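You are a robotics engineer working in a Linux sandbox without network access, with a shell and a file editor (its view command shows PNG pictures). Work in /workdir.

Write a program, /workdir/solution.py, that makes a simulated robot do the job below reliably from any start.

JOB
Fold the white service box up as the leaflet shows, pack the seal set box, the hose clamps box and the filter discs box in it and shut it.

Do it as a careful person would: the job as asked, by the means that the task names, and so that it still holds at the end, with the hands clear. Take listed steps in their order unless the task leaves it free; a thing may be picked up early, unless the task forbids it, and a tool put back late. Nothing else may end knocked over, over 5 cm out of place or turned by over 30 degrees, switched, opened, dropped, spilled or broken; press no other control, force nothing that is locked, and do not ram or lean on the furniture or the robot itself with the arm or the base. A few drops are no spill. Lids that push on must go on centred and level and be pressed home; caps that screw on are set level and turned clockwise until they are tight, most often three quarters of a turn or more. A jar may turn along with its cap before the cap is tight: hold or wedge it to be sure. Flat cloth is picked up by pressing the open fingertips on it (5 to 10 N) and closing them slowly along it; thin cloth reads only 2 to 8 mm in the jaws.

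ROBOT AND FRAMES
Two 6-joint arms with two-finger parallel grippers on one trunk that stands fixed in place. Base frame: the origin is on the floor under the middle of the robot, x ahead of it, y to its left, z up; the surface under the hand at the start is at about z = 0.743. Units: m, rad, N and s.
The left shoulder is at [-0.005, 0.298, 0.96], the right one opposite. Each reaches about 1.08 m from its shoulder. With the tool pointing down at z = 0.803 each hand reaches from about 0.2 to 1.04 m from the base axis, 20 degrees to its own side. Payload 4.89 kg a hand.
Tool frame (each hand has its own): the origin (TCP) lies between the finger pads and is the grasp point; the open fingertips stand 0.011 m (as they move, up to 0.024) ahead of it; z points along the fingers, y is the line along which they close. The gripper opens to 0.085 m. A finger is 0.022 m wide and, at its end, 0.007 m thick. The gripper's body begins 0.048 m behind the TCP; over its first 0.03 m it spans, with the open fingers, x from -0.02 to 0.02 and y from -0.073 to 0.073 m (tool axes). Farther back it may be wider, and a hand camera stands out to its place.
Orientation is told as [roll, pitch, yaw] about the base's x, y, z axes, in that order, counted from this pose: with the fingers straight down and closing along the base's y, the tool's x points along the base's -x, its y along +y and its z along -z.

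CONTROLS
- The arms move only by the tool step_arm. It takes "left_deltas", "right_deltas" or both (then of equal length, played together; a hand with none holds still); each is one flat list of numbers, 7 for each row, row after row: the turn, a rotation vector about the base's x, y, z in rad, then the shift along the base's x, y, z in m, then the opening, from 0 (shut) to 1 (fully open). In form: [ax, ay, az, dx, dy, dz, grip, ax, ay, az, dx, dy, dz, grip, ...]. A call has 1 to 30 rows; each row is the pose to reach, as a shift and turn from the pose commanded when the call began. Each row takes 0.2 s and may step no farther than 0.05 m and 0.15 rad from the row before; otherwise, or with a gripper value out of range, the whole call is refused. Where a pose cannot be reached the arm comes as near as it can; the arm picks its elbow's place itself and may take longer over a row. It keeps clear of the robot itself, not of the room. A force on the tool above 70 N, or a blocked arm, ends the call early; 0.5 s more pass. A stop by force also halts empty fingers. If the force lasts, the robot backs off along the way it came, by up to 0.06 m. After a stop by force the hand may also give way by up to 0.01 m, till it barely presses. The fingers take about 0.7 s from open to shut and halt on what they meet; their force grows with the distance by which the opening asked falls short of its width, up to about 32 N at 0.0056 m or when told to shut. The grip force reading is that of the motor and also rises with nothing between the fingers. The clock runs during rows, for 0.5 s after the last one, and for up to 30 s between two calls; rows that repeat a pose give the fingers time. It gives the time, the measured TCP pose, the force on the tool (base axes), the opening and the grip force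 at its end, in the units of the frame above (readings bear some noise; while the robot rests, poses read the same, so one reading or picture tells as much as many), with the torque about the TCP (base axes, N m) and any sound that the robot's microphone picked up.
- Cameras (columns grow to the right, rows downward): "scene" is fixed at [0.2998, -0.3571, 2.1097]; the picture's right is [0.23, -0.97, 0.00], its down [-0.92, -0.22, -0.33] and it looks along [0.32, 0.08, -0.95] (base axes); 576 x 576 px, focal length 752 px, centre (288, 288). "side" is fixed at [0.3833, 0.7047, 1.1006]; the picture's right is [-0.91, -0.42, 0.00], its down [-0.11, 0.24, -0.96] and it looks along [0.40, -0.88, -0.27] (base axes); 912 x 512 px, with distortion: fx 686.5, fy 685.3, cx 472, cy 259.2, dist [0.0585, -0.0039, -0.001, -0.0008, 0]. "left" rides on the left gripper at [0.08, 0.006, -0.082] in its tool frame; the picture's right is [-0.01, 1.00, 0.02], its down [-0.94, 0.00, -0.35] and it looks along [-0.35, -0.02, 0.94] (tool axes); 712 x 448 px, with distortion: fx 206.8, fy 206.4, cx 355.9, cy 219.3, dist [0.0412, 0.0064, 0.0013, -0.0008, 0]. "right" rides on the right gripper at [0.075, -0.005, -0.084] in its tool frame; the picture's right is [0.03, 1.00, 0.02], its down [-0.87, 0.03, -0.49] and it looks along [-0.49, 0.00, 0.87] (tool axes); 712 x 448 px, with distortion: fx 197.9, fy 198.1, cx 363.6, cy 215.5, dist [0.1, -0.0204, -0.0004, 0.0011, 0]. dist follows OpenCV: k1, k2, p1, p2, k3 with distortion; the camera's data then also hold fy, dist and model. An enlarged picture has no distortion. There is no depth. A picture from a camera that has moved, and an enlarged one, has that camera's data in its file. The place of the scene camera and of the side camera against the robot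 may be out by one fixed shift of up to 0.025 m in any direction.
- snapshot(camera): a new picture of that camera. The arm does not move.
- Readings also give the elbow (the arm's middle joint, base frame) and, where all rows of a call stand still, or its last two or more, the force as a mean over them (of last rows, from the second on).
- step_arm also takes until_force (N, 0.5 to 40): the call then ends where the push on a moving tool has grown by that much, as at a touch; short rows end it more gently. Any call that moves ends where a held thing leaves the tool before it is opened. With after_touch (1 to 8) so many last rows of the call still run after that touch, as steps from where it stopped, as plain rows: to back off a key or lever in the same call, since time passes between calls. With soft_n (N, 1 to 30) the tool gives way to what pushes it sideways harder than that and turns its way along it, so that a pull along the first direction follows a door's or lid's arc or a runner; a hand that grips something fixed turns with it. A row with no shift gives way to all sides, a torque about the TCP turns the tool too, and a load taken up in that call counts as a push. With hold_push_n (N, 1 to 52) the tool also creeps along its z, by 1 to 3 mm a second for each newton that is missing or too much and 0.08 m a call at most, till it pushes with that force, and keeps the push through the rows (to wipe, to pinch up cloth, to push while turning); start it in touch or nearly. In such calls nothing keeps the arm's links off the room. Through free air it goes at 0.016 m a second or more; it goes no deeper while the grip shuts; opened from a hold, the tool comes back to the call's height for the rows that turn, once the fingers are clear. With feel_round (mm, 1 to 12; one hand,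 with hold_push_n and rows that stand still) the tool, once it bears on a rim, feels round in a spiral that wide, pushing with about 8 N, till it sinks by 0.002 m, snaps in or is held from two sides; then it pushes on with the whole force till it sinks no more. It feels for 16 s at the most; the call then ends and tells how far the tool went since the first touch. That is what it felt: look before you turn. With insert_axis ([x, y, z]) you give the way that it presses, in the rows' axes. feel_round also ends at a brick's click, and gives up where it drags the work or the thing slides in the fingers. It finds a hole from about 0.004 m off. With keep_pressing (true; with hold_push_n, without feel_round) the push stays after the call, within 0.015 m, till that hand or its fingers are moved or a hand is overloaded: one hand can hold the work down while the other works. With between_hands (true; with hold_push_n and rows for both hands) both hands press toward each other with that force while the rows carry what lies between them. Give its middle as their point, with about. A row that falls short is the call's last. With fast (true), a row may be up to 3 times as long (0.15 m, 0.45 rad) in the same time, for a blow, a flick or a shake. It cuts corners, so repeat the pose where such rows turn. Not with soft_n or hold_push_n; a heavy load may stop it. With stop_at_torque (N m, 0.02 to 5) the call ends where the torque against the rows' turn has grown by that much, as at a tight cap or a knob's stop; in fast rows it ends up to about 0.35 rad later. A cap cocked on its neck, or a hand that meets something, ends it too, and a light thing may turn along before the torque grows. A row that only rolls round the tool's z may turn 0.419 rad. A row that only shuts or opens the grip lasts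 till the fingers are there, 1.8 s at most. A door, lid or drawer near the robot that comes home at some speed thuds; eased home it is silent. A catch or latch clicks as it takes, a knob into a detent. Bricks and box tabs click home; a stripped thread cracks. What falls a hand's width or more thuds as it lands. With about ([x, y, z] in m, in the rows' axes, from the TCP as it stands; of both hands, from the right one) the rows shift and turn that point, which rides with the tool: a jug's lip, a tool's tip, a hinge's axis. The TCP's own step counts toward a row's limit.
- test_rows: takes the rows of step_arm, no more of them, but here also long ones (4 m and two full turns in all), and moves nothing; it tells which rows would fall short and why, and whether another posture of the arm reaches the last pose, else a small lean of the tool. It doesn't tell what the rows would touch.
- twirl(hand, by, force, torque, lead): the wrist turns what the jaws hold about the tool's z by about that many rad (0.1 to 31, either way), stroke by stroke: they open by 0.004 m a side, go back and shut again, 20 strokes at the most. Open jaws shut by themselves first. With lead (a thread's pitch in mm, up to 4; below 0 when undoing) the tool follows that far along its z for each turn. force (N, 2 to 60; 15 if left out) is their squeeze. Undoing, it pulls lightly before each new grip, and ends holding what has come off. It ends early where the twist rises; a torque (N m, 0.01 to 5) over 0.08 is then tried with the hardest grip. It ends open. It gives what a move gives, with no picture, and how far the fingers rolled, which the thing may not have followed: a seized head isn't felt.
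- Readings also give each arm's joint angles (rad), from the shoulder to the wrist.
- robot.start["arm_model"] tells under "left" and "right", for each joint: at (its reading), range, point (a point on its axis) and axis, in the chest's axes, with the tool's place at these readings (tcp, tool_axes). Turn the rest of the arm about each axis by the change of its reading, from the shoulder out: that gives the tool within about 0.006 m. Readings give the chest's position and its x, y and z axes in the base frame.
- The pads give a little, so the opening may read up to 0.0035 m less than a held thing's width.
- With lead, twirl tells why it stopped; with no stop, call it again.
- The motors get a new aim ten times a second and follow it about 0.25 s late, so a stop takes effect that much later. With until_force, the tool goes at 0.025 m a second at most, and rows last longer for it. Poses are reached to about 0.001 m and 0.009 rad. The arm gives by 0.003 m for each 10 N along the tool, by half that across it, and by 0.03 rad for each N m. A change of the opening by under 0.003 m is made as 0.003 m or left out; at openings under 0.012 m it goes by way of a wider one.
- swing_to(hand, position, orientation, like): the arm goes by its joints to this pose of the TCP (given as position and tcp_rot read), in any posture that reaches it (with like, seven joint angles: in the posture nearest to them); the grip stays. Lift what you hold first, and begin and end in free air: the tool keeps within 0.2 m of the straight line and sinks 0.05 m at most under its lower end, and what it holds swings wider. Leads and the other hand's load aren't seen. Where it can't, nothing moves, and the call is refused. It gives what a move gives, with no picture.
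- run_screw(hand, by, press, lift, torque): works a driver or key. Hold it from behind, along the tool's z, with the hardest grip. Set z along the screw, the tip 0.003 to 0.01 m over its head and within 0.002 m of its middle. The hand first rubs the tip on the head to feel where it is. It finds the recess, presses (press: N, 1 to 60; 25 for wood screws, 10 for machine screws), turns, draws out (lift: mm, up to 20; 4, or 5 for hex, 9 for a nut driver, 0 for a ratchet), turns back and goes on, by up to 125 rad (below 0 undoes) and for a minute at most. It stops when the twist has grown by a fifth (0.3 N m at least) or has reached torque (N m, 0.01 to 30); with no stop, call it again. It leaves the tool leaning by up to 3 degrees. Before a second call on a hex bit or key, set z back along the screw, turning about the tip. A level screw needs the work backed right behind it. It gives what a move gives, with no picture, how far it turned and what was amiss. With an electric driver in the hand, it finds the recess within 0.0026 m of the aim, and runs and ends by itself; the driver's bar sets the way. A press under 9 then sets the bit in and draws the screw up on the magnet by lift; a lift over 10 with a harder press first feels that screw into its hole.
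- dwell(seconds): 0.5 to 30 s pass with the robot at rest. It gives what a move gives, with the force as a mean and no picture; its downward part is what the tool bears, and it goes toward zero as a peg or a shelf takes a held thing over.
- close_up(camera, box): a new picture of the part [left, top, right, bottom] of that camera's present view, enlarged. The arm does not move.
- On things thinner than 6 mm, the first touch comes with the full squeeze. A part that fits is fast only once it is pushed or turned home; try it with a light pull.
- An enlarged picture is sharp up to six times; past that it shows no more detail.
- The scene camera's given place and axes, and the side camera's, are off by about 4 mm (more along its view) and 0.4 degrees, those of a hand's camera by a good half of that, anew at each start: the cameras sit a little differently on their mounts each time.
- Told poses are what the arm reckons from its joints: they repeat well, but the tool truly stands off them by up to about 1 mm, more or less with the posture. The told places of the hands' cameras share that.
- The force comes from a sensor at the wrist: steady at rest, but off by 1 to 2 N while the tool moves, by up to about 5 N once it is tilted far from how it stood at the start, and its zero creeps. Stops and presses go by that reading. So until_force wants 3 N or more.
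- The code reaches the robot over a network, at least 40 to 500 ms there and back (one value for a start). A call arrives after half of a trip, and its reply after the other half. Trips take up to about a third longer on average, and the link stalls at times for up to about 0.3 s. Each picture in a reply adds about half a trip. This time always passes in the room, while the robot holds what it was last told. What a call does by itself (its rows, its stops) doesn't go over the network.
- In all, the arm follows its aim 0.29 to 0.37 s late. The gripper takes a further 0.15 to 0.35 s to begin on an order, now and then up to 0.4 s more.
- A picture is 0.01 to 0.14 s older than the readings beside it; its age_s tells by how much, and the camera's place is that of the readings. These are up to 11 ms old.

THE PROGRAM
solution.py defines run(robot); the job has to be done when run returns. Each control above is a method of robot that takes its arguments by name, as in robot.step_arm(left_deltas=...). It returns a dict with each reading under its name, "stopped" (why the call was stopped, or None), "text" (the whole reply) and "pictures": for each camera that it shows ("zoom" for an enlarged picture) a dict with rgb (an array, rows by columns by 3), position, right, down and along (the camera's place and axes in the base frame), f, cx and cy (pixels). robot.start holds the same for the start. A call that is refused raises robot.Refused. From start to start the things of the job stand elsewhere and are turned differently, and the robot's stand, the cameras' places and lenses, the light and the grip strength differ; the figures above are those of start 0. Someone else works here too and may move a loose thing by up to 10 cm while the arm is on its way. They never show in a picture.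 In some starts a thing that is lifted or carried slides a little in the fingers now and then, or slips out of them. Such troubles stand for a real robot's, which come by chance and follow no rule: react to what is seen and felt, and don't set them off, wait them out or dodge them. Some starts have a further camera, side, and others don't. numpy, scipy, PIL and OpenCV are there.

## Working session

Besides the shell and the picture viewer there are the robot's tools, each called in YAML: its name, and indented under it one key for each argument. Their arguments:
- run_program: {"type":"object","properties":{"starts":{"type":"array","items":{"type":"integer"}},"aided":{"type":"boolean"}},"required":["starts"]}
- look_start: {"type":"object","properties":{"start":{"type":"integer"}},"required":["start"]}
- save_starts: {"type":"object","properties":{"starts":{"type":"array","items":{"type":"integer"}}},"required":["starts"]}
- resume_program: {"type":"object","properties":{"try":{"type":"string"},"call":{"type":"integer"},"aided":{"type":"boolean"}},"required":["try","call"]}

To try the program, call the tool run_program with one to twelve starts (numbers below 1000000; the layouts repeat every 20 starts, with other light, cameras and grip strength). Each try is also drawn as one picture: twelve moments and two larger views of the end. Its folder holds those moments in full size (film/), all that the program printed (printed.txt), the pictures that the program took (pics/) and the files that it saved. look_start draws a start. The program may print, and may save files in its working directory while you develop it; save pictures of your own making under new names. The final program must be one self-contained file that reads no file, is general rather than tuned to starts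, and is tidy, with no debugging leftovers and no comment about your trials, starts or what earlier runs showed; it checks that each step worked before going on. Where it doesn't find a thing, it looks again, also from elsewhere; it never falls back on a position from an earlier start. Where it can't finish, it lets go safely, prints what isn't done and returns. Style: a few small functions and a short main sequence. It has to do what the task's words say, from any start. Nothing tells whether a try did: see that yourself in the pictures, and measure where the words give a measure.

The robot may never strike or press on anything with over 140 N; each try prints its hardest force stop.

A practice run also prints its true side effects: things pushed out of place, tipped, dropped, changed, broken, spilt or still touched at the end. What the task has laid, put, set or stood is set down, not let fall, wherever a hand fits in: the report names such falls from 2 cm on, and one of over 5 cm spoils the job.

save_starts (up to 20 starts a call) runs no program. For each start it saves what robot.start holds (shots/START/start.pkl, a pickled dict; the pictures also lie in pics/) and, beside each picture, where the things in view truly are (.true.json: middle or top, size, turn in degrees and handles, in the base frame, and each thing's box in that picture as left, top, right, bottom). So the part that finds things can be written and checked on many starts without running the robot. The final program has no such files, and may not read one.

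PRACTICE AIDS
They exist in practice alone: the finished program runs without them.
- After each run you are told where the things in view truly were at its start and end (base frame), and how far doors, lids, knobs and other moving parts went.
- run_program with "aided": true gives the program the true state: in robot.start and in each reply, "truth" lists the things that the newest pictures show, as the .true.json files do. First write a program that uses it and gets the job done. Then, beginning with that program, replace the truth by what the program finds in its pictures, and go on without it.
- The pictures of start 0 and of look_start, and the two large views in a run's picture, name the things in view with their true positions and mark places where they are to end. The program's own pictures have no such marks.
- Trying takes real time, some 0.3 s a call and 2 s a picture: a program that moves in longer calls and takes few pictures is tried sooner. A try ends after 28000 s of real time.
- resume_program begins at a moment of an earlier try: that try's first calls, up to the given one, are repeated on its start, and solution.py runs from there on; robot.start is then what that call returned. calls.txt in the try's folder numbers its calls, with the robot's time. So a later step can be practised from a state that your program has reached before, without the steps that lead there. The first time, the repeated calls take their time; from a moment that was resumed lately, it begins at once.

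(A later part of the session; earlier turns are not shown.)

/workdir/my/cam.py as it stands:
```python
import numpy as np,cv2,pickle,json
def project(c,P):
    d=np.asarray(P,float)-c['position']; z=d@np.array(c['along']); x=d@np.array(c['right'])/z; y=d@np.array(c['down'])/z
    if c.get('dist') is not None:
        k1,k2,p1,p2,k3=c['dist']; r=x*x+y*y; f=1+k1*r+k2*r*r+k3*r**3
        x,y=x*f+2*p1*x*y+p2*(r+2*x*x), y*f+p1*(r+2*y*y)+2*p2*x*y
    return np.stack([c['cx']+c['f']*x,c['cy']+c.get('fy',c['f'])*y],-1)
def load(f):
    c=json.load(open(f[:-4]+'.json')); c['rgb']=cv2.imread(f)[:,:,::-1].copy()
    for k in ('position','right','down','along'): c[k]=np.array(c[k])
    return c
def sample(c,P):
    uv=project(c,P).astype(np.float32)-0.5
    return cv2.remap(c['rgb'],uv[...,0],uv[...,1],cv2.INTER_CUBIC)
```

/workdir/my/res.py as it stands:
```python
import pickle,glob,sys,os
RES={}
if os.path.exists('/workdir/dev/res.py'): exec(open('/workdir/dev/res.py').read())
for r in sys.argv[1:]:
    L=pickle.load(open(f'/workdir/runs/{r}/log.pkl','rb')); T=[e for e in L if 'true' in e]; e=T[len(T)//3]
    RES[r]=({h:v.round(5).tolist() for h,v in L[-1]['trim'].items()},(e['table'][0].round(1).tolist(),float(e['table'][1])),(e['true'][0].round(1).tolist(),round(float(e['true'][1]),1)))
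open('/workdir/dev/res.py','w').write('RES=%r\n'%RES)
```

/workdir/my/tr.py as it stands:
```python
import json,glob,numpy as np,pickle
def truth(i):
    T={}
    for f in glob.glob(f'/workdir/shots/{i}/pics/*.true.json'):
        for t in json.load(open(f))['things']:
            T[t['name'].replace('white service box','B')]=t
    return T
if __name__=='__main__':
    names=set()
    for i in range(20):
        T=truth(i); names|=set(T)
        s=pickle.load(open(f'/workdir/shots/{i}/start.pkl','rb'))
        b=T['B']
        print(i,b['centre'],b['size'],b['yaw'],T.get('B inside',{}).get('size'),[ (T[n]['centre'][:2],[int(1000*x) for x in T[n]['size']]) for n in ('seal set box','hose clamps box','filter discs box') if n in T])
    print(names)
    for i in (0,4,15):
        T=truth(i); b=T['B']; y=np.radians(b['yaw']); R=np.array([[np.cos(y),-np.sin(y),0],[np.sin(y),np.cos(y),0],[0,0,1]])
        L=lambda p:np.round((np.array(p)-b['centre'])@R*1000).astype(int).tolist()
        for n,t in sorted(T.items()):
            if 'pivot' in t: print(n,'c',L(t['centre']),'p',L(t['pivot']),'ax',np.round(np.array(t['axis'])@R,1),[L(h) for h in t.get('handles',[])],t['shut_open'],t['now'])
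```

```bash
cd /workdir && cat src/50_pack.py src/60_shut.py src/70_main.py; cat dev/aid.py dev/res.py dev/t.py
```

```text
# Where each small box is set down in the tray, where the hand's camera is then, and toward which wall it is pushed.
SPOTS = {'seal set box': ([-24, 2, 3], -Y, -X * 76), 'hose clamps box': ([27, 3, 3], -X, Y * 59),
         'filter discs box': ([25, -25, 3], -Y, None)}
WALL_CLEAR = 100


class Grip:
    """A way for the right hand to take a small box by two of its sides."""

    def __init__(self, carton, quarter, skew, lean, offset):
        self.lean, self.skew = lean, skew
        self.crosswise = quarter % 2 == 0 or carton.size[0] < 1.25 * carton.size[1]
        self.width = carton.size[1 - quarter % 2]
        self.span = (self.width + 30 * abs(sin(skew))) / cos(skew)
        frame = Box(carton.foot, 0)
        camera = turn(Z, carton.heading + 90 * quarter + skew) @ X
        tip = turn(Z, -skew) @ camera * offset + camera * 8 * sin(lean) + Z * (3.5 + HALF_FINGER * sin(lean))
        self.pose = frame.pose(tip, leaning(-camera, lean), camera, self.width).jaws(min(self.span + 14, FULL_GAP))
        self.direct = self.crosswise and not (lean or skew or offset)
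        self.cost = (20 * (not self.direct) + lean / 5 + abs(skew) / 2 + abs(offset) / 2
                     + 4 * max(0, self.span + 10 - FULL_GAP))

    def risk(self, rig, others):
        """Grows as the hand and its arm come near to the wall, the robot, the stands and the other small boxes."""
        pose, half = self.pose, self.pose.gap / 2
        middles, radii = hand_spheres(pose, True)
        fingers = pose.tip + [(x, side * y, -z) for x in (-11, 0, 11) for side in (1, -1) for y in (half, half + 13)
                              for z in (0, 20)] @ pose.axes.T
        lacks = [10 * (2 - rig.room(pose.shifted(Z * z))) for z in (0, 40)]
        lacks += [10 * (10 - min(spare_reach('right', pose))), 1000 * (pose.axes[0, 0] - 0.75)]
        lacks += [np.max(radii - 15 - rig.table.free(middles)), *[5 * (5 - thing.distance(fingers).min()) for thing in others]]
        return np.clip(lacks, 0, None).sum()


def best_grip(rig, carton, others):
    grips = [Grip(carton, *choice) for choice in product(range(4), (0, 12, -12, 24, -24), (0, 15, 25, 35, 45, 54), (0, 12, -12))]
    best, least = None, np.inf
    for grip in sorted(grips, key=lambda grip: grip.cost):
        if grip.cost < least and grip.cost + grip.risk(rig, others) < least:
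            best, least = grip, grip.cost + grip.risk(rig, others)
    best.total = least  #dbg
    return best


def holding(rig):
    return rig.reading['right_gripper_force'] > 1.2


def hover_over(rig, box, name):
    """Brings the open hand over a small box; tells the grip for it and where all of them lie, once it sees it there."""
    cartons = find_cartons(rig, box, name)
    for _ in range(4):
        expected = cartons.pop(name)
        grip = best_grip(rig, expected, cartons.values())
        travel(rig, rig.table, 'right', attainable(rig, 'right', grip.pose.opened(FULL_GAP).shifted(Z * 70)), 0)
        seen = cartons_on_table(rig, box, look(rig, 'right'), [name])
        rep_carton(rig, name, expected, seen, grip)  #dbg
        cartons = {**cartons, **seen} if seen else find_cartons(rig, box, name)
        if seen and np.linalg.norm(seen[name].foot - expected.foot) < 10:
            return cartons.pop(name), list(cartons.values())
    raise Failed(f'the {name} does not stay in sight')


def close_gently(rig, grip):
    """Narrows the jaws by fractions of a millimetre, each time from a wider opening: a coarser step would crush."""
    gap = min(grip.span + 3.5, FULL_GAP - 3.2)
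    while gap > grip.width - 8:
        rig.move('right', grip.pose.jaws(gap + 5), grip.pose.jaws(gap))
        squeeze = rig.reading['right_gripper_force']
        if squeeze > 0.4: print('%.1f:%.1f' % (gap, squeeze), end=' ')  #dbg
        if squeeze > 2.8:
            return True
        gap -= 0.3 if squeeze < 0.5 else 0.1
    return False


def pick_up(rig, grip):
    """Lowers the fingers around a small box, takes it and lifts; tells whether they hold it."""
    above = grip.pose.shifted(Z * 28)
    travel(rig, rig.table, 'right', above, 50)
    if not rig.move('right', grip.pose, step=4, until_force=5) and close_gently(rig, grip):
        print('   grip', round(grip.width, 1), round(rig.told['right'].gap, 1), rig.reading['right_width'], rig.reading['right_gripper_force'])  #dbg
        below = rig.told['right']
        rig.move('right', below.shifted(Z * 15), step=5)
        if holding(rig):
            return True
        rig.move('right', below, step=4, until_force=4)
    rig.move('right', rig.told['right'].jaws(grip.pose.gap))
    rig.move('right', above, step=10)
    return False


def put_down(rig, frame, goal, height):
    """Carries what the hand holds to a pose, lowers it till it stands and lets go; tells whether it got there."""
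    goal = goal.opened(rig.told['right'].gap)
    over = goal.shifted(Z * min(height, WALL_CLEAR))
    travel(rig, frame, 'right', over, height, 25)
    if not rig.move('right', goal.shifted(Z * 12), step=5, until_force=5):
        rig.move('right', goal.shifted(-Z * 2), step=2, until_force=4)
    short = rig.told['right'].tip[2] - goal.tip[2]
    arrived = holding(rig) and short < 10
    print('   put', arrived, frame.local(rig.measured('right').tip), rig.force('right'), rig.reading['right_gripper_force'])  #dbg
    if short < 28:
        rig.move('right', rig.told['right'].jaws(min(rig.measured('right').gap + 7, FULL_GAP)))
    rig.move('right', over.jaws(rig.told['right'].gap), step=15)
    return arrived


def move_clear(rig, box, carton, others, grip):
    """Sets a held small box down where the hand can take it from straight above."""
    table, tray = rig.table, Carton(box.world(Y * 130), box.heading, (200, 430))

    def room(place):
        upright = rig.room(table.pose([*place, 70]))
        point = table.world([*place, 0])
        return min(upright, table.free(point[None])[0] - 70, place[0] - 70, tray.distance(point) - 70,
                   *[thing.distance(point) - 55 for thing in others], 30) - np.linalg.norm(point - carton.foot) / 20

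    place = max(product(range(80, 340, 20), range(-880, -600, 20)), key=room)
    return put_down(rig, table, table.pose([*place, table.local(grip.pose.tip)[2]], leaning(Y, grip.lean), -Y), 28)


def push_aside(rig, box, spot, wall, width):
    """Pushes the small box at a spot in the tray till its far side is where the wall's vector ends."""
    way = unit(wall)
    at = lambda depth, z: box.pose(spot + way * (depth - spot @ way - HALF_FINGER) + Z * z, Z, -np.abs(way), 20)
    start, end = spot @ way - width / 2 - 7, np.linalg.norm(wall) - width
    travel(rig, box, 'right', at(start, 28), WALL_CLEAR)
    if not rig.move('right', at(start, 5), step=4, until_force=5):
        rig.move('right', at(end, 5), at(end, 5), at(end - 5, 5), step=5)
    rig.move('right', rig.told['right'].shifted(Z * WALL_CLEAR))


def in_tray(rig, box, name):
    view = inspect(rig, box, 'right', 40 * box.side_of('left')[1])
    floor = level_grid(box, np.arange(-84, 85, 3), np.arange(-63, 67, 3), 3 + CARTON_HEIGHT)
    return patch_of_colour(view, name, floor) is not None


def stow(rig, box, name):
    """Sets the held small box down in the tray and makes room for the next one."""
    spot, camera, wall = SPOTS[name]
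    width, height = rig.measured('right').gap, WALL_CLEAR if box.lid_hand == 'left' else 240
    if put_down(rig, box, box.pose(spot + Z * 3.5, Z, camera), height) and wall is not None:
        push_aside(rig, box, np.array(spot), wall, width)


def pack(rig, box, name):
    stand_by(rig, box, 'left')
    for _ in range(4):
        if in_tray(rig, box, name):
            return True
        carton, others = hover_over(rig, box, name)
        grip = best_grip(rig, carton, others)
        try:
            if pick_up(rig, grip) and grip.direct:
                stow(rig, box, name)
        finally:
            if holding(rig):
                move_clear(rig, box, carton, others, grip)
    return False


def on_rim(box, lean, depth=0):
    """The pose with the shut fingertips on the front wall's outer edge."""
    return box.pose([0, -78, 68.2 - depth], leaning(-Y, lean), -Y)


def behind(box, point):
    """The pose with the shut fingers' forward edge at a point of the lid's outside."""
    return box.pose(point + leaning(Y, 135) * HALF_FINGER, leaning(Y, 45), Y)


def on_hinge(box, slope, radius, depth=0):
    """The pose with the shut fingertips flat on the lid when it stands open by this slope."""
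    return box.pose(LID.point(180 - slope, radius) - Z * depth, leaning(Y, min(slope, 45)), Y)


def on_flap(box, slope, fold, radius=42):
    """The pose with the shut fingers' edge on the flap's outside."""
    flap = Crease(LID.point(180 - slope, LID.length, 0), -Y, FLAP.length)
    point = flap.point(slope - fold, radius, -1.5)
    return box.pose(point + leaning(-Y, 115) * HALF_FINGER, leaning(-Y, 25), -Y)


def swing_lid(rig, box):
    """Swings the lid over the tray, which the other hand holds, and pins it at its hinge."""
    hand, holder = box.lid_hand, box.front_hand
    bear_on(rig, box, holder, on_rim(box, 10), 20)
    travel(rig, box, hand, behind(box, BACK.point(12, 240)), 230)
    rig.move(hand, *[behind(box, BACK.point(a, np.interp(a, [40, 55, 80], [190, 145, 100]))) for a in np.linspace(14, 91, 26)])
    rep(rig, 'up', box)  #dbg
    rig.move(holder, *[on_rim(box, *values) for values in np.linspace([10, 6], [42, 3], 10)])
    rig.move(hand, *[behind(box, LID.point(a, 38)) for a in np.linspace(92, 135, 12)])
    rep(rig, '135', box)  #dbg
    rig.move(hand, *[on_hinge(box, *values) for values in np.linspace([45, 27], [30, 12], 10)],
             on_hinge(box, 30, 6, 3), on_hinge(box, 30, 6, 8), step=2)
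    rep(rig, 'pinned', box)  #dbg


def tuck_flap(rig, box):
    hand, holder = box.front_hand, box.lid_hand
    away = lambda *by: rig.told[hand].shifted(box.axes @ by)
    rig.move(hand, away(0, -12, 8), box.pose([0, -133, 80], leaning(-Y, 35), -Y), on_flap(box, 30, 30, 85), on_flap(box, 30, 30), step=15)
    rig.move(hand, *[on_flap(box, 30, fold, np.interp(fold, [55, 110], [48, 40])) for fold in np.linspace(34, 110, 19)])
    rep(rig, 'tuck', box)  #dbg
    slopes = np.linspace(29, 12, 18)
    rig.follow({holder: [on_hinge(box, slope, 6, 8) for slope in slopes],
                hand: [on_flap(box, slope, np.interp(slope, [12, 20], [100, 110]), np.interp(slope, [12, 22], [17, 40]))
                       for slope in slopes]})
    rep(rig, 'in', box)  #dbg
    rig.move(hand, away(0, -15, 5), away(0, -15, 50), step=12)


def press_lid(rig, box):
    hand, holder = box.front_hand, box.lid_hand
    over = lambda z: box.pose([0, -50, z], leaning(-Y, 15), -Y)
    travel(rig, box, hand, over(135), 135)
    rig.move(hand, over(105), step=12)
    rig.move(hand, over(65), step=3, until_force=20)
    rep(rig, 'down', box)  #dbg
    rig.move(holder, rig.told[holder].shifted(Z * 40), step=8)
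    rig.wait(6)
    rig.move(hand, over(135), step=4)


def lid_slope(rig, box):
    """How far the lid stands open: the slope at which its print looks alike from two places; 90 where none does."""
    stand_by(rig, box, box.front_hand)
    views = [look_at(rig, box, box.lid_hand, Z * 66, leaning(Y, lean), -X, 190) for lean in (0, 25)]

    def likeness(slope):
        face = np.array([LID.point(180 - slope, radius) for radius in range(15, 130, 2)])
        face = box.world(face + np.arange(-72, 73, 2)[:, None, None] * X)
        first, second = [view.colours(face)[..., 0] for view in views]
        first, second = [np.nan_to_num(red - ndimage.gaussian_filter(red, 4, radius=6)).ravel() for red in (first, second)]
        return first @ second / np.sqrt((first @ first) * (second @ second) + 1e-9)

    slope = max(np.arange(-6, 50, 0.5), key=likeness)
    print('   slope', slope, likeness(slope))  #dbg
    return slope if likeness(slope) > 0.5 else 90


def shut(rig, box):
    if box.folds['back'] < 60:
        stand_by(rig, box, box.front_hand)
        inspect(rig, box, box.lid_hand, 60)
    stand_by(rig, box, box.lid_hand)
    if box.folds['lid'] < 78:
        box.folds['back'] = 90
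        swing_lid(rig, box)
        tuck_flap(rig, box)
    press_lid(rig, box)
    box.folds['lid'] = 90 - lid_slope(rig, box)
    return box.folds['lid'] > 87.5


STEPS = [*[('raise a side wall', fold_side, side) for side in (1, -1)],
         *[('fold an ear in', fold_ear, side, end) for end in (-1, 1) for side in (1, -1)],
         ('raise the front wall', raise_front), ('lock the inner wall', roll_over),
         ('raise the back wall', raise_back), ('lay the lid down', lay_lid_down),
         *[('fold a wing in', fold_wing, side) for side in (1, -1)],
         ('fold the flap in', fold_flap), ('set the tray down', set_tray_down),
         *[('pack the ' + name, pack, name) for name in CARTONS], ('shut the lid', shut)]


def insist(rig, box, what, step, *details):
    """Does a step until it is seen to have worked."""
    for _ in range(4):
        try:
            if step(rig, box, *details):
                return
            print(f'The try to {what} did not work.')
        except Failed as trouble:
            print(f'The try to {what} broke off: {trouble}.')
    raise Failed(f'could not {what}')


def let_go(rig):
    """Sets down what the right hand holds and lifts both hands clear."""
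    if holding(rig) and rig.measured('right').gap > 14:
        rig.move('right', rig.told['right'].shifted(-Z * 250), step=5, until_force=4)
    for hand in HANDS:
        loose = rig.told[hand].opened(min(rig.measured(hand).gap + 10, FULL_GAP))
        rig.move(hand, loose, loose)
        travel(rig, Box([0, 0, ROUGH_LEVEL], 0), hand, loose.shifted(Z * max(0, ROUGH_LEVEL + 230 - loose.tip[2])))


def run(robot):
    rig, left = Rig(robot), list(STEPS)
    RIG[:] = [rig]  #dbg
    try:
        box, views = survey(rig)
        make_room(rig, box, views)
        while left:
            insist(rig, box, *left[0])
            left.pop(0)
    except (Failed, robot.Refused) as trouble:
        print(f'Stopped: {trouble}. Not done: ' + ', '.join(step[0] for step in left) + '.')
    let_go(rig)

# ---- practice aids
np.set_printoptions(precision=1, suppress=True, linewidth=170)
LAST={}; TRUTH={}; FRESH={}; LOG=[]; RIG=[]; TAG={}
import warnings,pickle; warnings.simplefilter('ignore')
class Spy:
    def __init__(s,robot): s._r=robot; s.start=robot.start; s.Refused=robot.Refused; s._note(robot.start); s.n=0
    def _note(s,r):
        tr=r.get('truth')
        if tr:
            FRESH.clear()
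            for t in tr: FRESH[t['name'].replace('white service box','B')]=t
            TRUTH.update(FRESH)
    def __getattr__(s,k):
        f=getattr(s._r,k)
        def g(**kw):
            r=f(**kw); s._note(r); s.n+=1
            if k=='snapshot' and LOG is not None: LOG.append(dict(n=s.n,reply={a:b for a,b in {**RIG[0].reading,**r}.items() if a not in('text','truth','arm_model')},truth=dict(TRUTH),fresh=list(FRESH),trim={h:v.copy() for h,v in RIG[0].trim.items()},table=RIG[0].table and (RIG[0].table.origin,RIG[0].table.heading),tag=dict(TAG)))
            for l in r['text'].split('\n'):
                if k in('step_arm','dwell') and not l.startswith(('clock','left_','right_','chest','hardest press','stops so far')) and 'joints allow' not in l and 'changed by as much' not in l: print('   !',s.n,l[:170])
            if 'leant' in r['text'] and r.get('stopped'): raise RuntimeError('leant')
            return r
        return g
SH={'left side':'sL','right side':'sR','left front ear':'efL','right front ear':'efR','left back ear':'ebL','right back ear':'ebR','front wall':'fw','wall top':'wt','inner wall':'iw','back wall':'bw','lid':'lid','left lid wing':'wL','right lid wing':'wR','lid flap':'flap'}
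def rep(rig,tag,box=None,look=False):
    if look:
        seen={}
        for c in (('scene','left','right') if look is True else look):
            rig.robot.snapshot(camera=c); seen.update(FRESH)
        FRESH.update(seen)
    M=np.eye(3) if box is None else box.axes
    b=FRESH.get('B'); now={v:round(FRESH['B '+k]['now']) for k,v in SH.items() if 'B '+k in FRESH}
    if b: now['B']=(b['centre'],b['yaw'],b['tilt'])
    print('[%d] %s t=%.0f'%(rig.robot.n,tag,rig.reading['clock']),'FL',rig.force('left')@M,'FR',rig.force('right')@M,' '.join('%s=%s'%(v,n) for v,n in now.items() if LAST.get(v,0)!=n)); LAST.update(now)
PIV={'B':(0,0),'B left side':(-91.5,0),'B right side':(91.5,0),'B front wall':(0,-76.5),'B back wall':(0,76.5)}
def true_box(rig,z=None):
    rig.robot.snapshot(camera='scene'); T=dict(FRESH)
    piv=dict(PIV)
    flat=lambda n: n in T and abs(T[n]['now'])<3
    if flat('B back wall'):
        piv['B lid']=(0,141.5)
        if flat('B lid'): piv.update({'B lid flap':(0,284),'B left lid wing':(-87.5,212.7),'B right lid wing':(87.5,212.7)})
    if flat('B front wall'): piv['B wall top']=(0,-141.7)
    ks=[k for k in piv if k in T]
    a=np.array([piv[k] for k in ks],float); b=np.array([T[k].get('pivot',T[k]['centre']) for k in ks])*1000
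    za=(a-a.mean(0))@[1,1j]; zb=(b-b.mean(0))[:,:2]@[1,1j]; h=np.degrees(np.angle(np.sum(zb*za.conj())))
    o=b.mean(0)-turn(Z,h)@[*a.mean(0),1.5]
    if z is not None: o[2]=z
    return Box(o,h)
def zoom(rig,cam,P,half,pics={}):
    if cam not in pics or cam in HANDS:
        pics[cam]=rig.robot.snapshot(camera=cam)['pictures'][cam]
    c=pics[cam]; d=np.array(P)/1000-c['position']; z=d@c['along']
    u=c['cx']+c['f']*(d@c['right'])/z; v=c['cy']+c['f']*(d@c['down'])/z; r=half/1000*c['f']/z
    H,W=c['rgb'].shape[:2]; k=W/H
    try: return rig.robot.close_up(camera=cam,box=[int(max(0,u-r*k)),int(max(0,v-r)),int(min(W,u+r*k)),int(min(H,v+r))])
    except Exception as e: print('zoom',e)
def fk(rig,hand):
    m=rig.robot.start['arm_model'][hand]; q=rig.reading[hand+'_joint angles']; R=np.eye(3); t=np.zeros(3); out=[]
    for p,a,q0,q1 in zip(m['point'],m['axis'],m['at'],q):
        p=np.array(p); out.append(R@p+t); r=Rotation.from_rotvec(np.array(a)*(q1-q0)).as_matrix(); t=t+R@(p-r@p); R=R@r
    return 1000*(np.array(out+[R@m['tcp']+t])+[0,0,.96])
main=run
def run(robot):
    robot=Spy(robot)
    try:
        if trial: RIG[:]=[Rig(robot)]; trial(RIG[0])
        else: main(robot)
        for c in ('scene',): robot.snapshot(camera=c)
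        if 'B' in TRUTH:
            b=Box(np.array(TRUTH['B']['centre'])*1000,TRUTH['B']['yaw']); rep(RIG[0],'END')
    except Exception:
        import traceback; print('CRASH',traceback.format_exc()[-900:])
    pickle.dump(LOG,open('log.pkl','wb'))
    print(' '*2600)
def names(box):
    m=1 if box.lid_hand=='left' else -1; N={'front wall':'front','wall top':'top','inner wall':'inner','back wall':'back','lid':'lid','lid flap':'flap'}
    for w,s in (('left',-m),('right',m)): N.update({w+' side':('side',s),w+' lid wing':('wing',s),w+' front ear':('ear',s,-1),w+' back ear':('ear',s,1)})
    return N
def cheat(rig,box,tag):
    T=TRUTH; tilt=T['B']['tilt']
    box.folds={v:T['B '+k]['now'] for k,v in names(box).items() if 'B '+k in T}; box.folds['floor']=tilt; box.folds['back']=box.folds.get('back',0)-tilt
    P=folded(box.folds); a=[];b=[]
    for k,v in names(box).items():
        if 'B '+k in FRESH:
            h={'front':(0,-76.5),'top':(0,-141.7),'inner':(0,-148),'back':(0,76.5),'lid':(0,141.5),'flap':(0,284.3)}.get(v) or (v[1]*{'side':91.5,'wing':87.3,'ear':124.5}[v[0]],{'side':0,'wing':213}.get(v[0],73.5*v[-1]))
            a.append(P[v][0]@[*h,1.5]+P[v][1]); b.append(np.array(T['B '+k]['pivot'])*1000)
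    a=box.world(a); b=np.array(b); za=(a-a.mean(0))[:,:2]@[1,1j]; zb=(b-b.mean(0))[:,:2]@[1,1j]; h=np.degrees(np.angle(np.sum(zb*za.conj())))
    t=Box(b.mean(0)+turn(Z,h)@(box.origin-a.mean(0)),box.heading+h); t.folds=dict(box.folds)
    LOG[-1]['true']=(t.origin.copy(),t.heading,t.folds); LOG[-1]['tag']=tag
    return t
def resumed(rig,run):
    """State for a resumed try: hands lifted, cameras' trim, table and true box from the log of that run."""
    rig.follow({h:[rig.told[h].shifted(Z*z) for z in (4,8,14,20,20,20)] for h in HANDS})
    rig.told={h:rig.measured(h) for h in HANDS}
    trim,table,(o,h)=RES[run]
    rig.trim={k:np.array(v) for k,v in trim.items()}; rig.table=Box(*table); box=Box(o,h)
    look(rig,'scene'); t=cheat(rig,box,'resumed'); box.place([*t.origin[:2],o[2]],t.heading); return box
def rep_box(rig,box,guess,expected,fit):
    LOG[-1]['est']=(guess.origin.copy(),guess.heading,dict(guess.folds)); LOG[-1]['prior']=(box.origin.copy(),box.heading,dict(box.folds),list(expected))
    t=cheat(rig,Box(box.origin,box.heading),'look') if 'B' in TRUTH else None
    nm=lambda n:''.join(map(str,n))
    if t: print('[%d] look fit %.2f moved %s err %s %.1f'%(rig.robot.n,fit,box.local(guess.origin)[:2],t.local(guess.origin)[:2],guess.heading-t.heading),*['%s %.0f/%.0f'%(nm(n),guess.folds[n],t.folds.get(n,np.nan)) for n in expected],*[(k[:4],t.local(np.array(FRESH[k]['centre'])*1000).round().tolist(),round(FRESH[k]['yaw']-t.heading)) for k in CARTONS if k in FRESH and np.abs(t.local(np.array(FRESH[k]['centre'])*1000)).max()<90])
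    else: print('[%d] look fit %.2f moved %s'%(rig.robot.n,fit,box.local(guess.origin)[:2]),*['%s %.0f'%(nm(n),guess.folds[n]) for n in expected])
def rep_carton(rig,name,expected,seen,grip):
    t=TRUTH.get(name)
    def err(c):
        if not t: return rig.table.local(c.foot)[:2]
        e=(c.foot-np.array(t['centre'])*1000)@turn(Z,t['yaw']); return np.r_[e[:2],(c.heading-t['yaw']+90)%180-90,c.size-np.array(t['size'][:2])*1000]
    print('[%d]'%rig.robot.n,name[:6],err(expected),err(seen[name]) if seen else None,'lean',grip.lean,'skew',grip.skew,'cost %.0f %.0f'%(grip.cost,grip.total))
RES={'046_start0': ({'left': [-0.5129, 0.35965, -0.41421, 0.0024, -0.00256, -0.00208], 'right': [0.69798, -0.58947, 3.28586, -0.00037, -0.00044, 0.00235]}, ([671.5, 478.0, 744.4], -13.5), ([704.6, 22.9, 743.5], -18.7)), '046_start1': ({'left': [-2.87203, -1.07462, 2.06439, 0.00086, 0.00091, -0.00182], 'right': [0.61377, -1.56393, 1.66087, 0.00174, 0.00252, 0.00239]}, ([318.6, 426.1, 741.2], -5.0), ([453.1, -92.2, 739.5], -25.0)), '046_start15': ({'left': [-2.55952, -0.03925, 2.21188, 0.00256, -0.00305, -0.00074], 'right': [-1.37306, -1.08978, -1.87968, -0.00058, -0.00072, 0.00104]}, ([341.2, 572.4, 731.7], 0.0), ([558.1, 237.5, 731.5], 174.3)), '046_start16': ({'left': [-0.73406, 1.53142, 4.25177, 0.0007, 0.00262, 0.00029], 'right': [-0.52818, -0.18506, 2.49484, 0.00077, -0.00129, 0.00142]}, ([296.7, 634.5, 750.8], 13.0), ([595.8, 133.6, 748.5], 12.0)), '049_start26': ({'left': [-0.07387, -0.74411, 0.53277, 0.00235, -0.00454, -0.00062], 'right': [0.00616, -0.21127, 4.66526, 0.0005, 0.00167, 0.00208]}, ([527.6, 528.5, 735.1], -4.0), ([613.9, 27.6, 732.5], -3.7))}
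trial=None
```

```bash
cd /workdir && cat my/off.py my/show.py my/res.py; ls runs | tail -12; grep -v '^ *$' runs/060_start27/printed.txt | cut -c1-220
```

```text
import sys,pickle,glob,json,time,types; sys.path.insert(0,'/workdir/my')
for f in sorted(glob.glob('/workdir/src/[0-9]*.py')): exec(compile(open(f).read(),f,'exec'))
from tr import truth
import cam
np.set_printoptions(precision=1,suppress=True,linewidth=170)
def start(i):
    s=pickle.load(open(f'/workdir/shots/{i}/start.pkl','rb')); rig=Rig(types.SimpleNamespace(start=s))
    return rig,{c:View(rig,c,p) for c,p in s['pictures'].items()}
def tbox(i):
    b=truth(i)['B']; return Box(np.array(b['centre'])*1000-[0,0,1.5],b['yaw'])
def draw(view,box,k=2):
    im=cv2.resize(view.picture['rgb'][:,:,::-1],None,fx=k,fy=k,interpolation=cv2.INTER_CUBIC)
    p,a=edges_in_sight(view,box,box.folds); ok=np.isfinite(view.paleness(p)); u,v=view.pixels(p)
    for x,y,o in zip(u,v,ok): cv2.circle(im,(int((x+.5)*k),int((y+.5)*k)),1,(0,0,255) if o else (255,200,0),-1)
    return im
def tile(ims,cols,w,out='/workdir/my/a.png'):
    ims=[cv2.resize(m,(w,int(m.shape[0]*w/m.shape[1])),interpolation=cv2.INTER_AREA) for m in ims]; h=max(m.shape[0] for m in ims)
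    ims=[np.pad(m,((0,h-m.shape[0]),(0,0),(0,0))) for m in ims]; ims+=[ims[0]*0]*(-len(ims)%cols)
    cv2.imwrite(out,np.vstack([np.hstack(ims[r:r+cols]) for r in range(0,len(ims),cols)]))
PIV={'B':(0,0),'B left side':(-91.5,0),'B right side':(91.5,0),'B front wall':(0,-76.5),'B back wall':(0,76.5),'B lid':(0,141.5),'B lid flap':(0,284),'B left lid wing':(-87.5,212.7),'B right lid wing':(87.5,212.7),'B wall top':(0,-141.7)}
def tbox(i):
    T=truth(i); ks=[k for k in PIV if k in T]
    a=np.array([PIV[k] for k in ks],float); b=np.array([T[k].get('pivot',T[k]['centre']) for k in ks])*1000
    za=(a-a.mean(0))@[1,1j]; zb=(b-b.mean(0))[:,:2]@[1,1j]; h=np.degrees(np.angle(np.sum(zb*za.conj())))
    o=b.mean(0)-turn(Z,h)@[*a.mean(0),1.5]; o[2]=(o[2]+np.mean(T['B']['foot_top_z'])*1000-1.5)/2
    return Box(o,h)
import warnings; warnings.simplefilter('ignore')
def load(run):
    d=glob.glob(f'/workdir/runs/{run}')[0]; out=[]
    for e in pickle.load(open(d+'/log.pkl','rb')):
        rig=Rig(types.SimpleNamespace(start=e['reply'])); rig.trim={h:v.copy() for h,v in e['trim'].items()}
        if e['table']: rig.table=Box(*e['table'])
        (c,p),=e['reply']['pictures'].items(); v=View(rig,c,p); v.e=e; v.rig=rig; out.append(v)
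    return out
def rect(v,G): return np.ascontiguousarray(np.nan_to_num(np.exp(v.colours(G))-12).clip(0,255).astype(np.uint8)[::-1,::-1,::-1])
def gray(w): return cv2.cvtColor(np.nan_to_num(w*255,nan=0).clip(0,255).astype(np.uint8)[::-1,::-1],cv2.COLOR_GRAY2BGR)
from off import *
V=load(sys.argv[1]); ns=list(map(int,sys.argv[2:])); ims=[]
for v in V:
    if v.e['n'] in ns:
        if 'est' in v.e: ims.append(draw(v,Box(*v.e['est'])))
        else: ims.append(cv2.resize(v.picture['rgb'][:,:,::-1],None,fx=2,fy=2,interpolation=cv2.INTER_CUBIC))
tile(ims,2 if len(ims)>1 else 1,900 if len(ims)>1 else 1400)
import pickle,glob,sys,os
RES={}
if os.path.exists('/workdir/dev/res.py'): exec(open('/workdir/dev/res.py').read())
for r in sys.argv[1:]:
    L=pickle.load(open(f'/workdir/runs/{r}/log.pkl','rb')); T=[e for e in L if 'true' in e]; e=T[len(T)//3]
    RES[r]=({h:v.round(5).tolist() for h,v in L[-1]['trim'].items()},(e['table'][0].round(1).tolist(),float(e['table'][1])),(e['true'][0].round(1).tolist(),round(float(e['true'][1]),1)))
open('/workdir/dev/res.py','w').write('RES=%r\n'%RES)
057_start31
058_start31
059_start24
059_start31
059_start32
059_start33
060_start21
060_start27
060_start28
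060_start33
060_start34
060_start39
blank [0.67, 0.67, 0.66]
agreed 0.8032724505327246 [697.1 -45.3 741.5] 51.60458891391956 {'left': [0.33, 1.08, -0.24, -0.08, -0.0, 0.11], 'right': [0.75, -1.17, 0.3, 0.07, 0.06, -0.04]}
table 0.43 37.0 -178 613 other 0.08
goal [ 120. -590.    0.] [  8.1  13.9  64.9  65.  220.  112.3 154.7   4.9]
level [np.float64(740.4139962346386), np.float64(741.2139962346387)]
[25] slid t=75 FL [0.4 0.2 0. ] FR [-0.  -0.4 -0.1] B=([0.643, -0.057, 0.742], 38.0, 0)
[29] look fit 0.92 moved [ 8.8 -0.1] err [ 1.1 -0.9] -0.1
level [np.float64(740.4139002903678), np.float64(741.1139002903678)]
[36] slid t=107 FL [ 0.8 -0.1  0. ] FR [-0.  -0.4 -0.4] efL=1 B=([0.642, -0.057, 0.742], 38.0, 0)
[40] look fit 0.91 moved [ 8.4 -0.1] err [ 1.3 -0.8] 0.0
level [np.float64(740.3139482625511), np.float64(741.0139482625511)]
[47] slid t=138 FL [-0.   0.3  0.2] FR [2.  0.1 2.7] 
[51] look fit 0.92 moved [ 8.4 -0.5] err [ 1.5 -1.1] -0.0
level [np.float64(740.7139482625512), np.float64(741.1140921789096)]
[58] slid t=170 FL [-0.3  0.2  0.2] FR [ 1.6 -0.5  2.5] 
[62] look fit 0.93 moved [ 8.2 -0.6] err [ 1.3 -1. ] -0.0
Stopped: the flat box could not be slid into place. Not done: raise a side wall, raise a side wall, fold an ear in, fold an ear in, fold an ear in, fold an ear in, raise the front wall, lock the inner wall, raise the bac
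[67] END t=187 FL [ 0.  -1.  -0.1] FR [-0.7 -0.4 -0.6] 
```

```bash
cd /workdir && ls runs/060_start27 runs/060_start27/film runs/060_start27/pics; for d in runs/059_* runs/060_* runs/056_*; do echo $d; grep -E '^goal|slid' -A1 $d/printed.txt | grep -E 'goal|look fit' | head -3 | cut -c1-150; done
```

```text
runs/060_start27:
calls.txt
film
film.png
log.pkl
pics
printed.txt
solution.py

runs/060_start27/film:
00_0s.png
01_11s.png
02_29s.png
03_39s.png
04_50s.png
05_75s.png
06_89s.png
07_113s.png
08_128s.png
09_148s.png
10_179s.png
11_188s.png

runs/060_start27/pics:
000_left.json
000_left.png
000_right.json
000_right.png
000_scene.json
000_scene.png
000_side.json
000_side.png
003_left.json
003_left.png
006_left.json
006_left.png
009_left.json
009_left.png
012_left.json
012_left.png
015_left.json
015_left.png
018_right.json
018_right.png
021_right.json
021_right.png
024_right.json
024_right.png
027_right.json
027_right.png
042_right.json
042_right.png
057_right.json
057_right.png
072_right.json
072_right.png
086_right.json
086_right.png
091_scene.json
091_scene.png
runs/059_start24
goal [ 180. -560.    0.] [  3.4  26.3   1.8   0.  190.   38.7 159.2 139.8]
[29] look fit 0.99 moved [-4.9 -0.6] err [ 0.2 -0.5] 0.0
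runs/059_start31
goal [ 120. -550.    0.] [  7.2  30.4  14.1  85.6 180.   96.4 119.8 197.2]
[28] look fit 0.96 moved [ 5.1 -0.2] err [ 0.4 -0.7] 0.0
runs/059_start32
goal [ 120. -450.    0.] [ 83.6  65.3  69.5  95.   80.  207.7 255.4 237.9]
[31] look fit 0.89 moved [ 4.  -2.9] err [ 0.3 -1.6] -0.1
runs/059_start33
runs/060_start21
goal [ 180. -500.    0.] [ 19.8 185.4  80.4  25.5 130.  184.2 151.3 294.3]
[29] look fit 0.98 moved [4.8 0.7] err [0.8 1.1] 0.2
runs/060_start27
goal [ 120. -590.    0.] [  8.1  13.9  64.9  65.  220.  112.3 154.7   4.9]
[29] look fit 0.92 moved [ 8.8 -0.1] err [ 1.1 -0.9] -0.1
[40] look fit 0.91 moved [ 8.4 -0.1] err [ 1.3 -0.8] 0.0
runs/060_start28
goal [ 180. -550.    0.] [  6.5  32.3   8.    5.  180.  187.7 101.8]
[29] look fit 0.95 moved [-7.   0.3] err [-1.  -0.2] -0.1
runs/060_start33
goal [ 120. -570.    0.] [ 98.   -6.   -7.4 110.5 200.   67.  211.4  71.1]
[29] look fit 0.93 moved [ 4.8 -0.6] err [-0.6 -0.2] 0.1
runs/060_start34
goal [ 120. -490.    0.] [104.  125.4  59.   53.9 120.  228.9 151.1  85.7]
[31] look fit 0.83 moved [ 5.7 -0.9] err [ 0.8 -0.6] 0.1
runs/060_start39
goal [ 120. -530.    0.] [216.4  23.2  22.5 105.  160.   74.8 159.6 180.5]
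[28] look fit 0.87 moved [5.6 0.3] err [0.6 0.5] 0.0
runs/056_start20
goal [ 120. -390.    0.] [234.3   7.1 117.3  50.2  20.  388.9 261.9 273.1]
[31] look fit 0.95 moved [ 2. -2.] err [0.4 0.3] -0.1
runs/056_start24
goal [ 180. -560.    0.] [  3.4  26.2   1.8   0.  190.   38.8 159.4 140. ]
[29] look fit 0.98 moved [-4.7 -0.8] err [ 0.4 -0.4] 0.1
runs/056_start31
goal [ 120. -550.    0.] [  7.2  30.4  14.   85.6 180.   96.6 119.8 196.9]
[29] look fit 0.93 moved [ 4.9 -0.2] err [ 0.4 -0.6] -0.0
runs/056_start35
goal [ 200. -340.    0.] [ 18.3  47.2  10.3  10.  100.  729.4 845.1 823. ]
[27] look fit 0.94 moved [-0.7  7. ] err [0.6 0.6] -0.1
```

View /workdir/runs/060_start27/film.png

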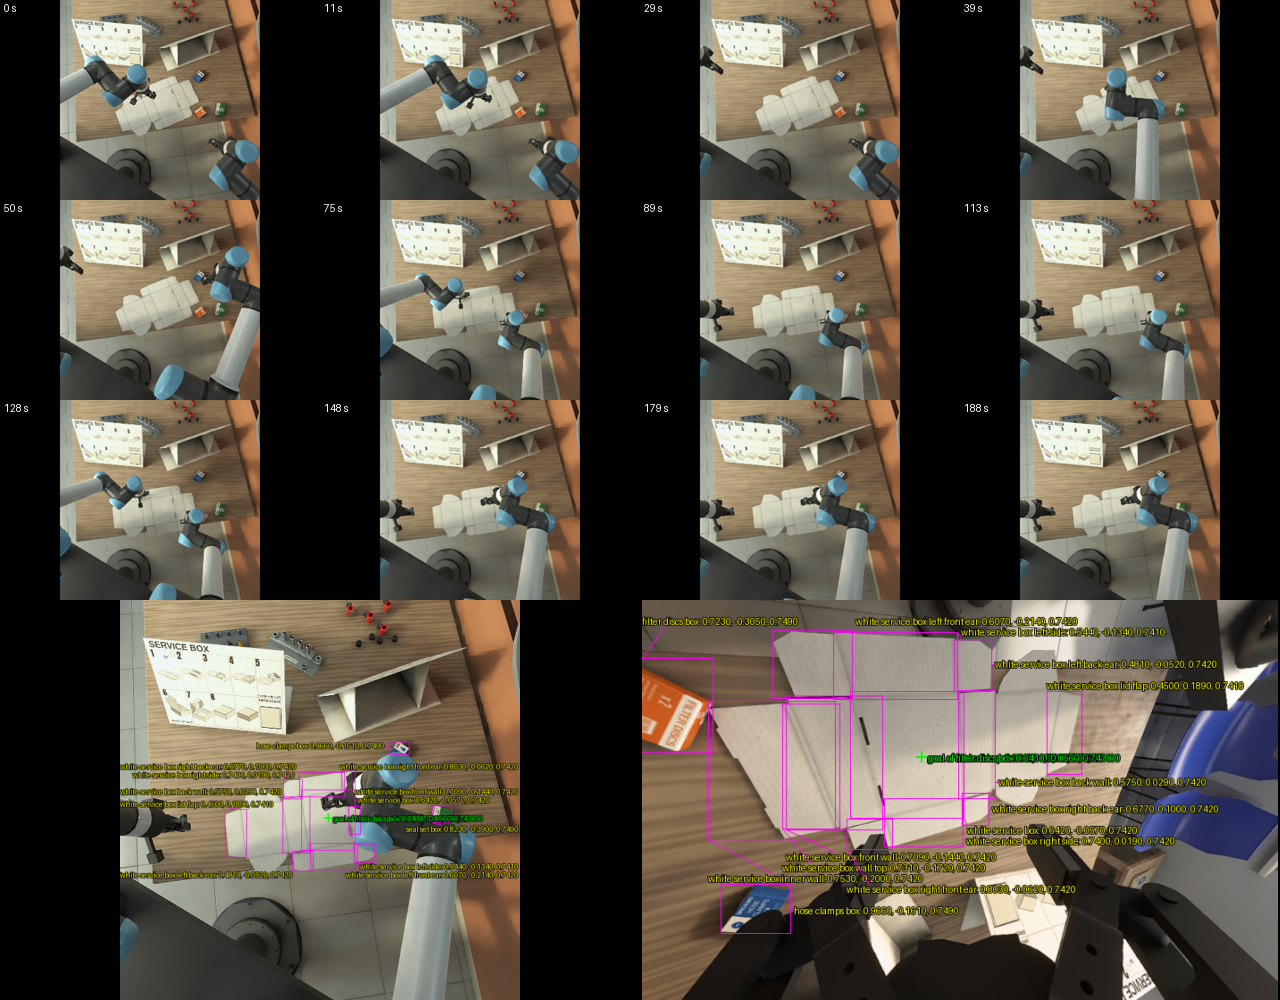

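```bash
cd /workdir && cat my/plan.py; cat my/ed.py; ls my
```

```text
import sys,os; sys.path.insert(0,'/workdir/my')
from off import *
ims=[]
for r in sys.argv[1:]:
    V=load(r); v=V[-1]; rig=v.rig; T=Table(rig.table.origin,rig.table.heading); rig.table=T
    b0=tbox(int(r.split('start')[1])%20); T.origin[2]=b0.origin[2]
    tb=[x.e['true'] for x in V if 'true' in x.e][-1]; box=Box(*tb[:2])
    import off; W=off.woodenness
    off.woodenness=lambda view,b,g: np.where(under_blank(box,g),np.nan,W(view,box,g)) if view is v else W(view,b,g)
    T.chart(b0,V[:8]+[v]); off.woodenness=W
    cs=cartons_on_table(rig,box,v); out=[]; t0=time.time()
    G=level_grid(T,np.arange(0,700,2.5),-np.arange(0,1200,2.5)[::-1]); im=rect(v,G); m=cv2.resize(np.uint8(T.distances<1),None,fx=2,fy=2)[::-1]>0; im[m]=im[m]//2+np.uint8([0,0,100])
    for k in list(cs):
        c=cs.pop(k); g=best_grip(rig,c,cs.values()); out.append('%s l%d s%d w%.0f c%.0f+%.0f'%('D' if g.direct else '-',g.lean,g.skew,g.width,g.cost,g.total-g.cost))
        px=lambda p:(int(-T.local(p)[1]/2.5),int(280-T.local(p)[0]/2.5)); P=g.pose
        cv2.line(im,px(P.tip+P.axes[:,1]*(P.gap/2+13)),px(P.tip-P.axes[:,1]*(P.gap/2+13)),(255,255,0),1); cv2.line(im,px(P.tip),px(P.wrist),(0,255,255),1)
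    print(r,*out,'%.1fs'%(time.time()-t0),sep=' | '); ims.append(im)
tile(ims,3,480)
def edit(p,*pairs):
    p='/workdir/'+p if '/' in p else '/workdir/src/'+p; s=open(p).read()
    for a,b in pairs:
        if isinstance(a,tuple):
            i=s.index(a[0]); j=s.index(a[1],i) if a[1] else len(s); s=s[:i]+b+s[j:]
        else:
            assert a in s,(p,a); s=s.replace(a,b)
    open(p,'w').write(s)
a.png
b.png
cal.py
cam.py
cart.py
dry.py
ed.py
fm.py
lid.py
mont.py
off.py
plan.py
reach.py
rect.py
res.py
scenes0.png
scenes1.png
scenes2.png
scenes3.png
show.py
t1.py
t2.py
tables.pkl
tr.py
wide.py
```

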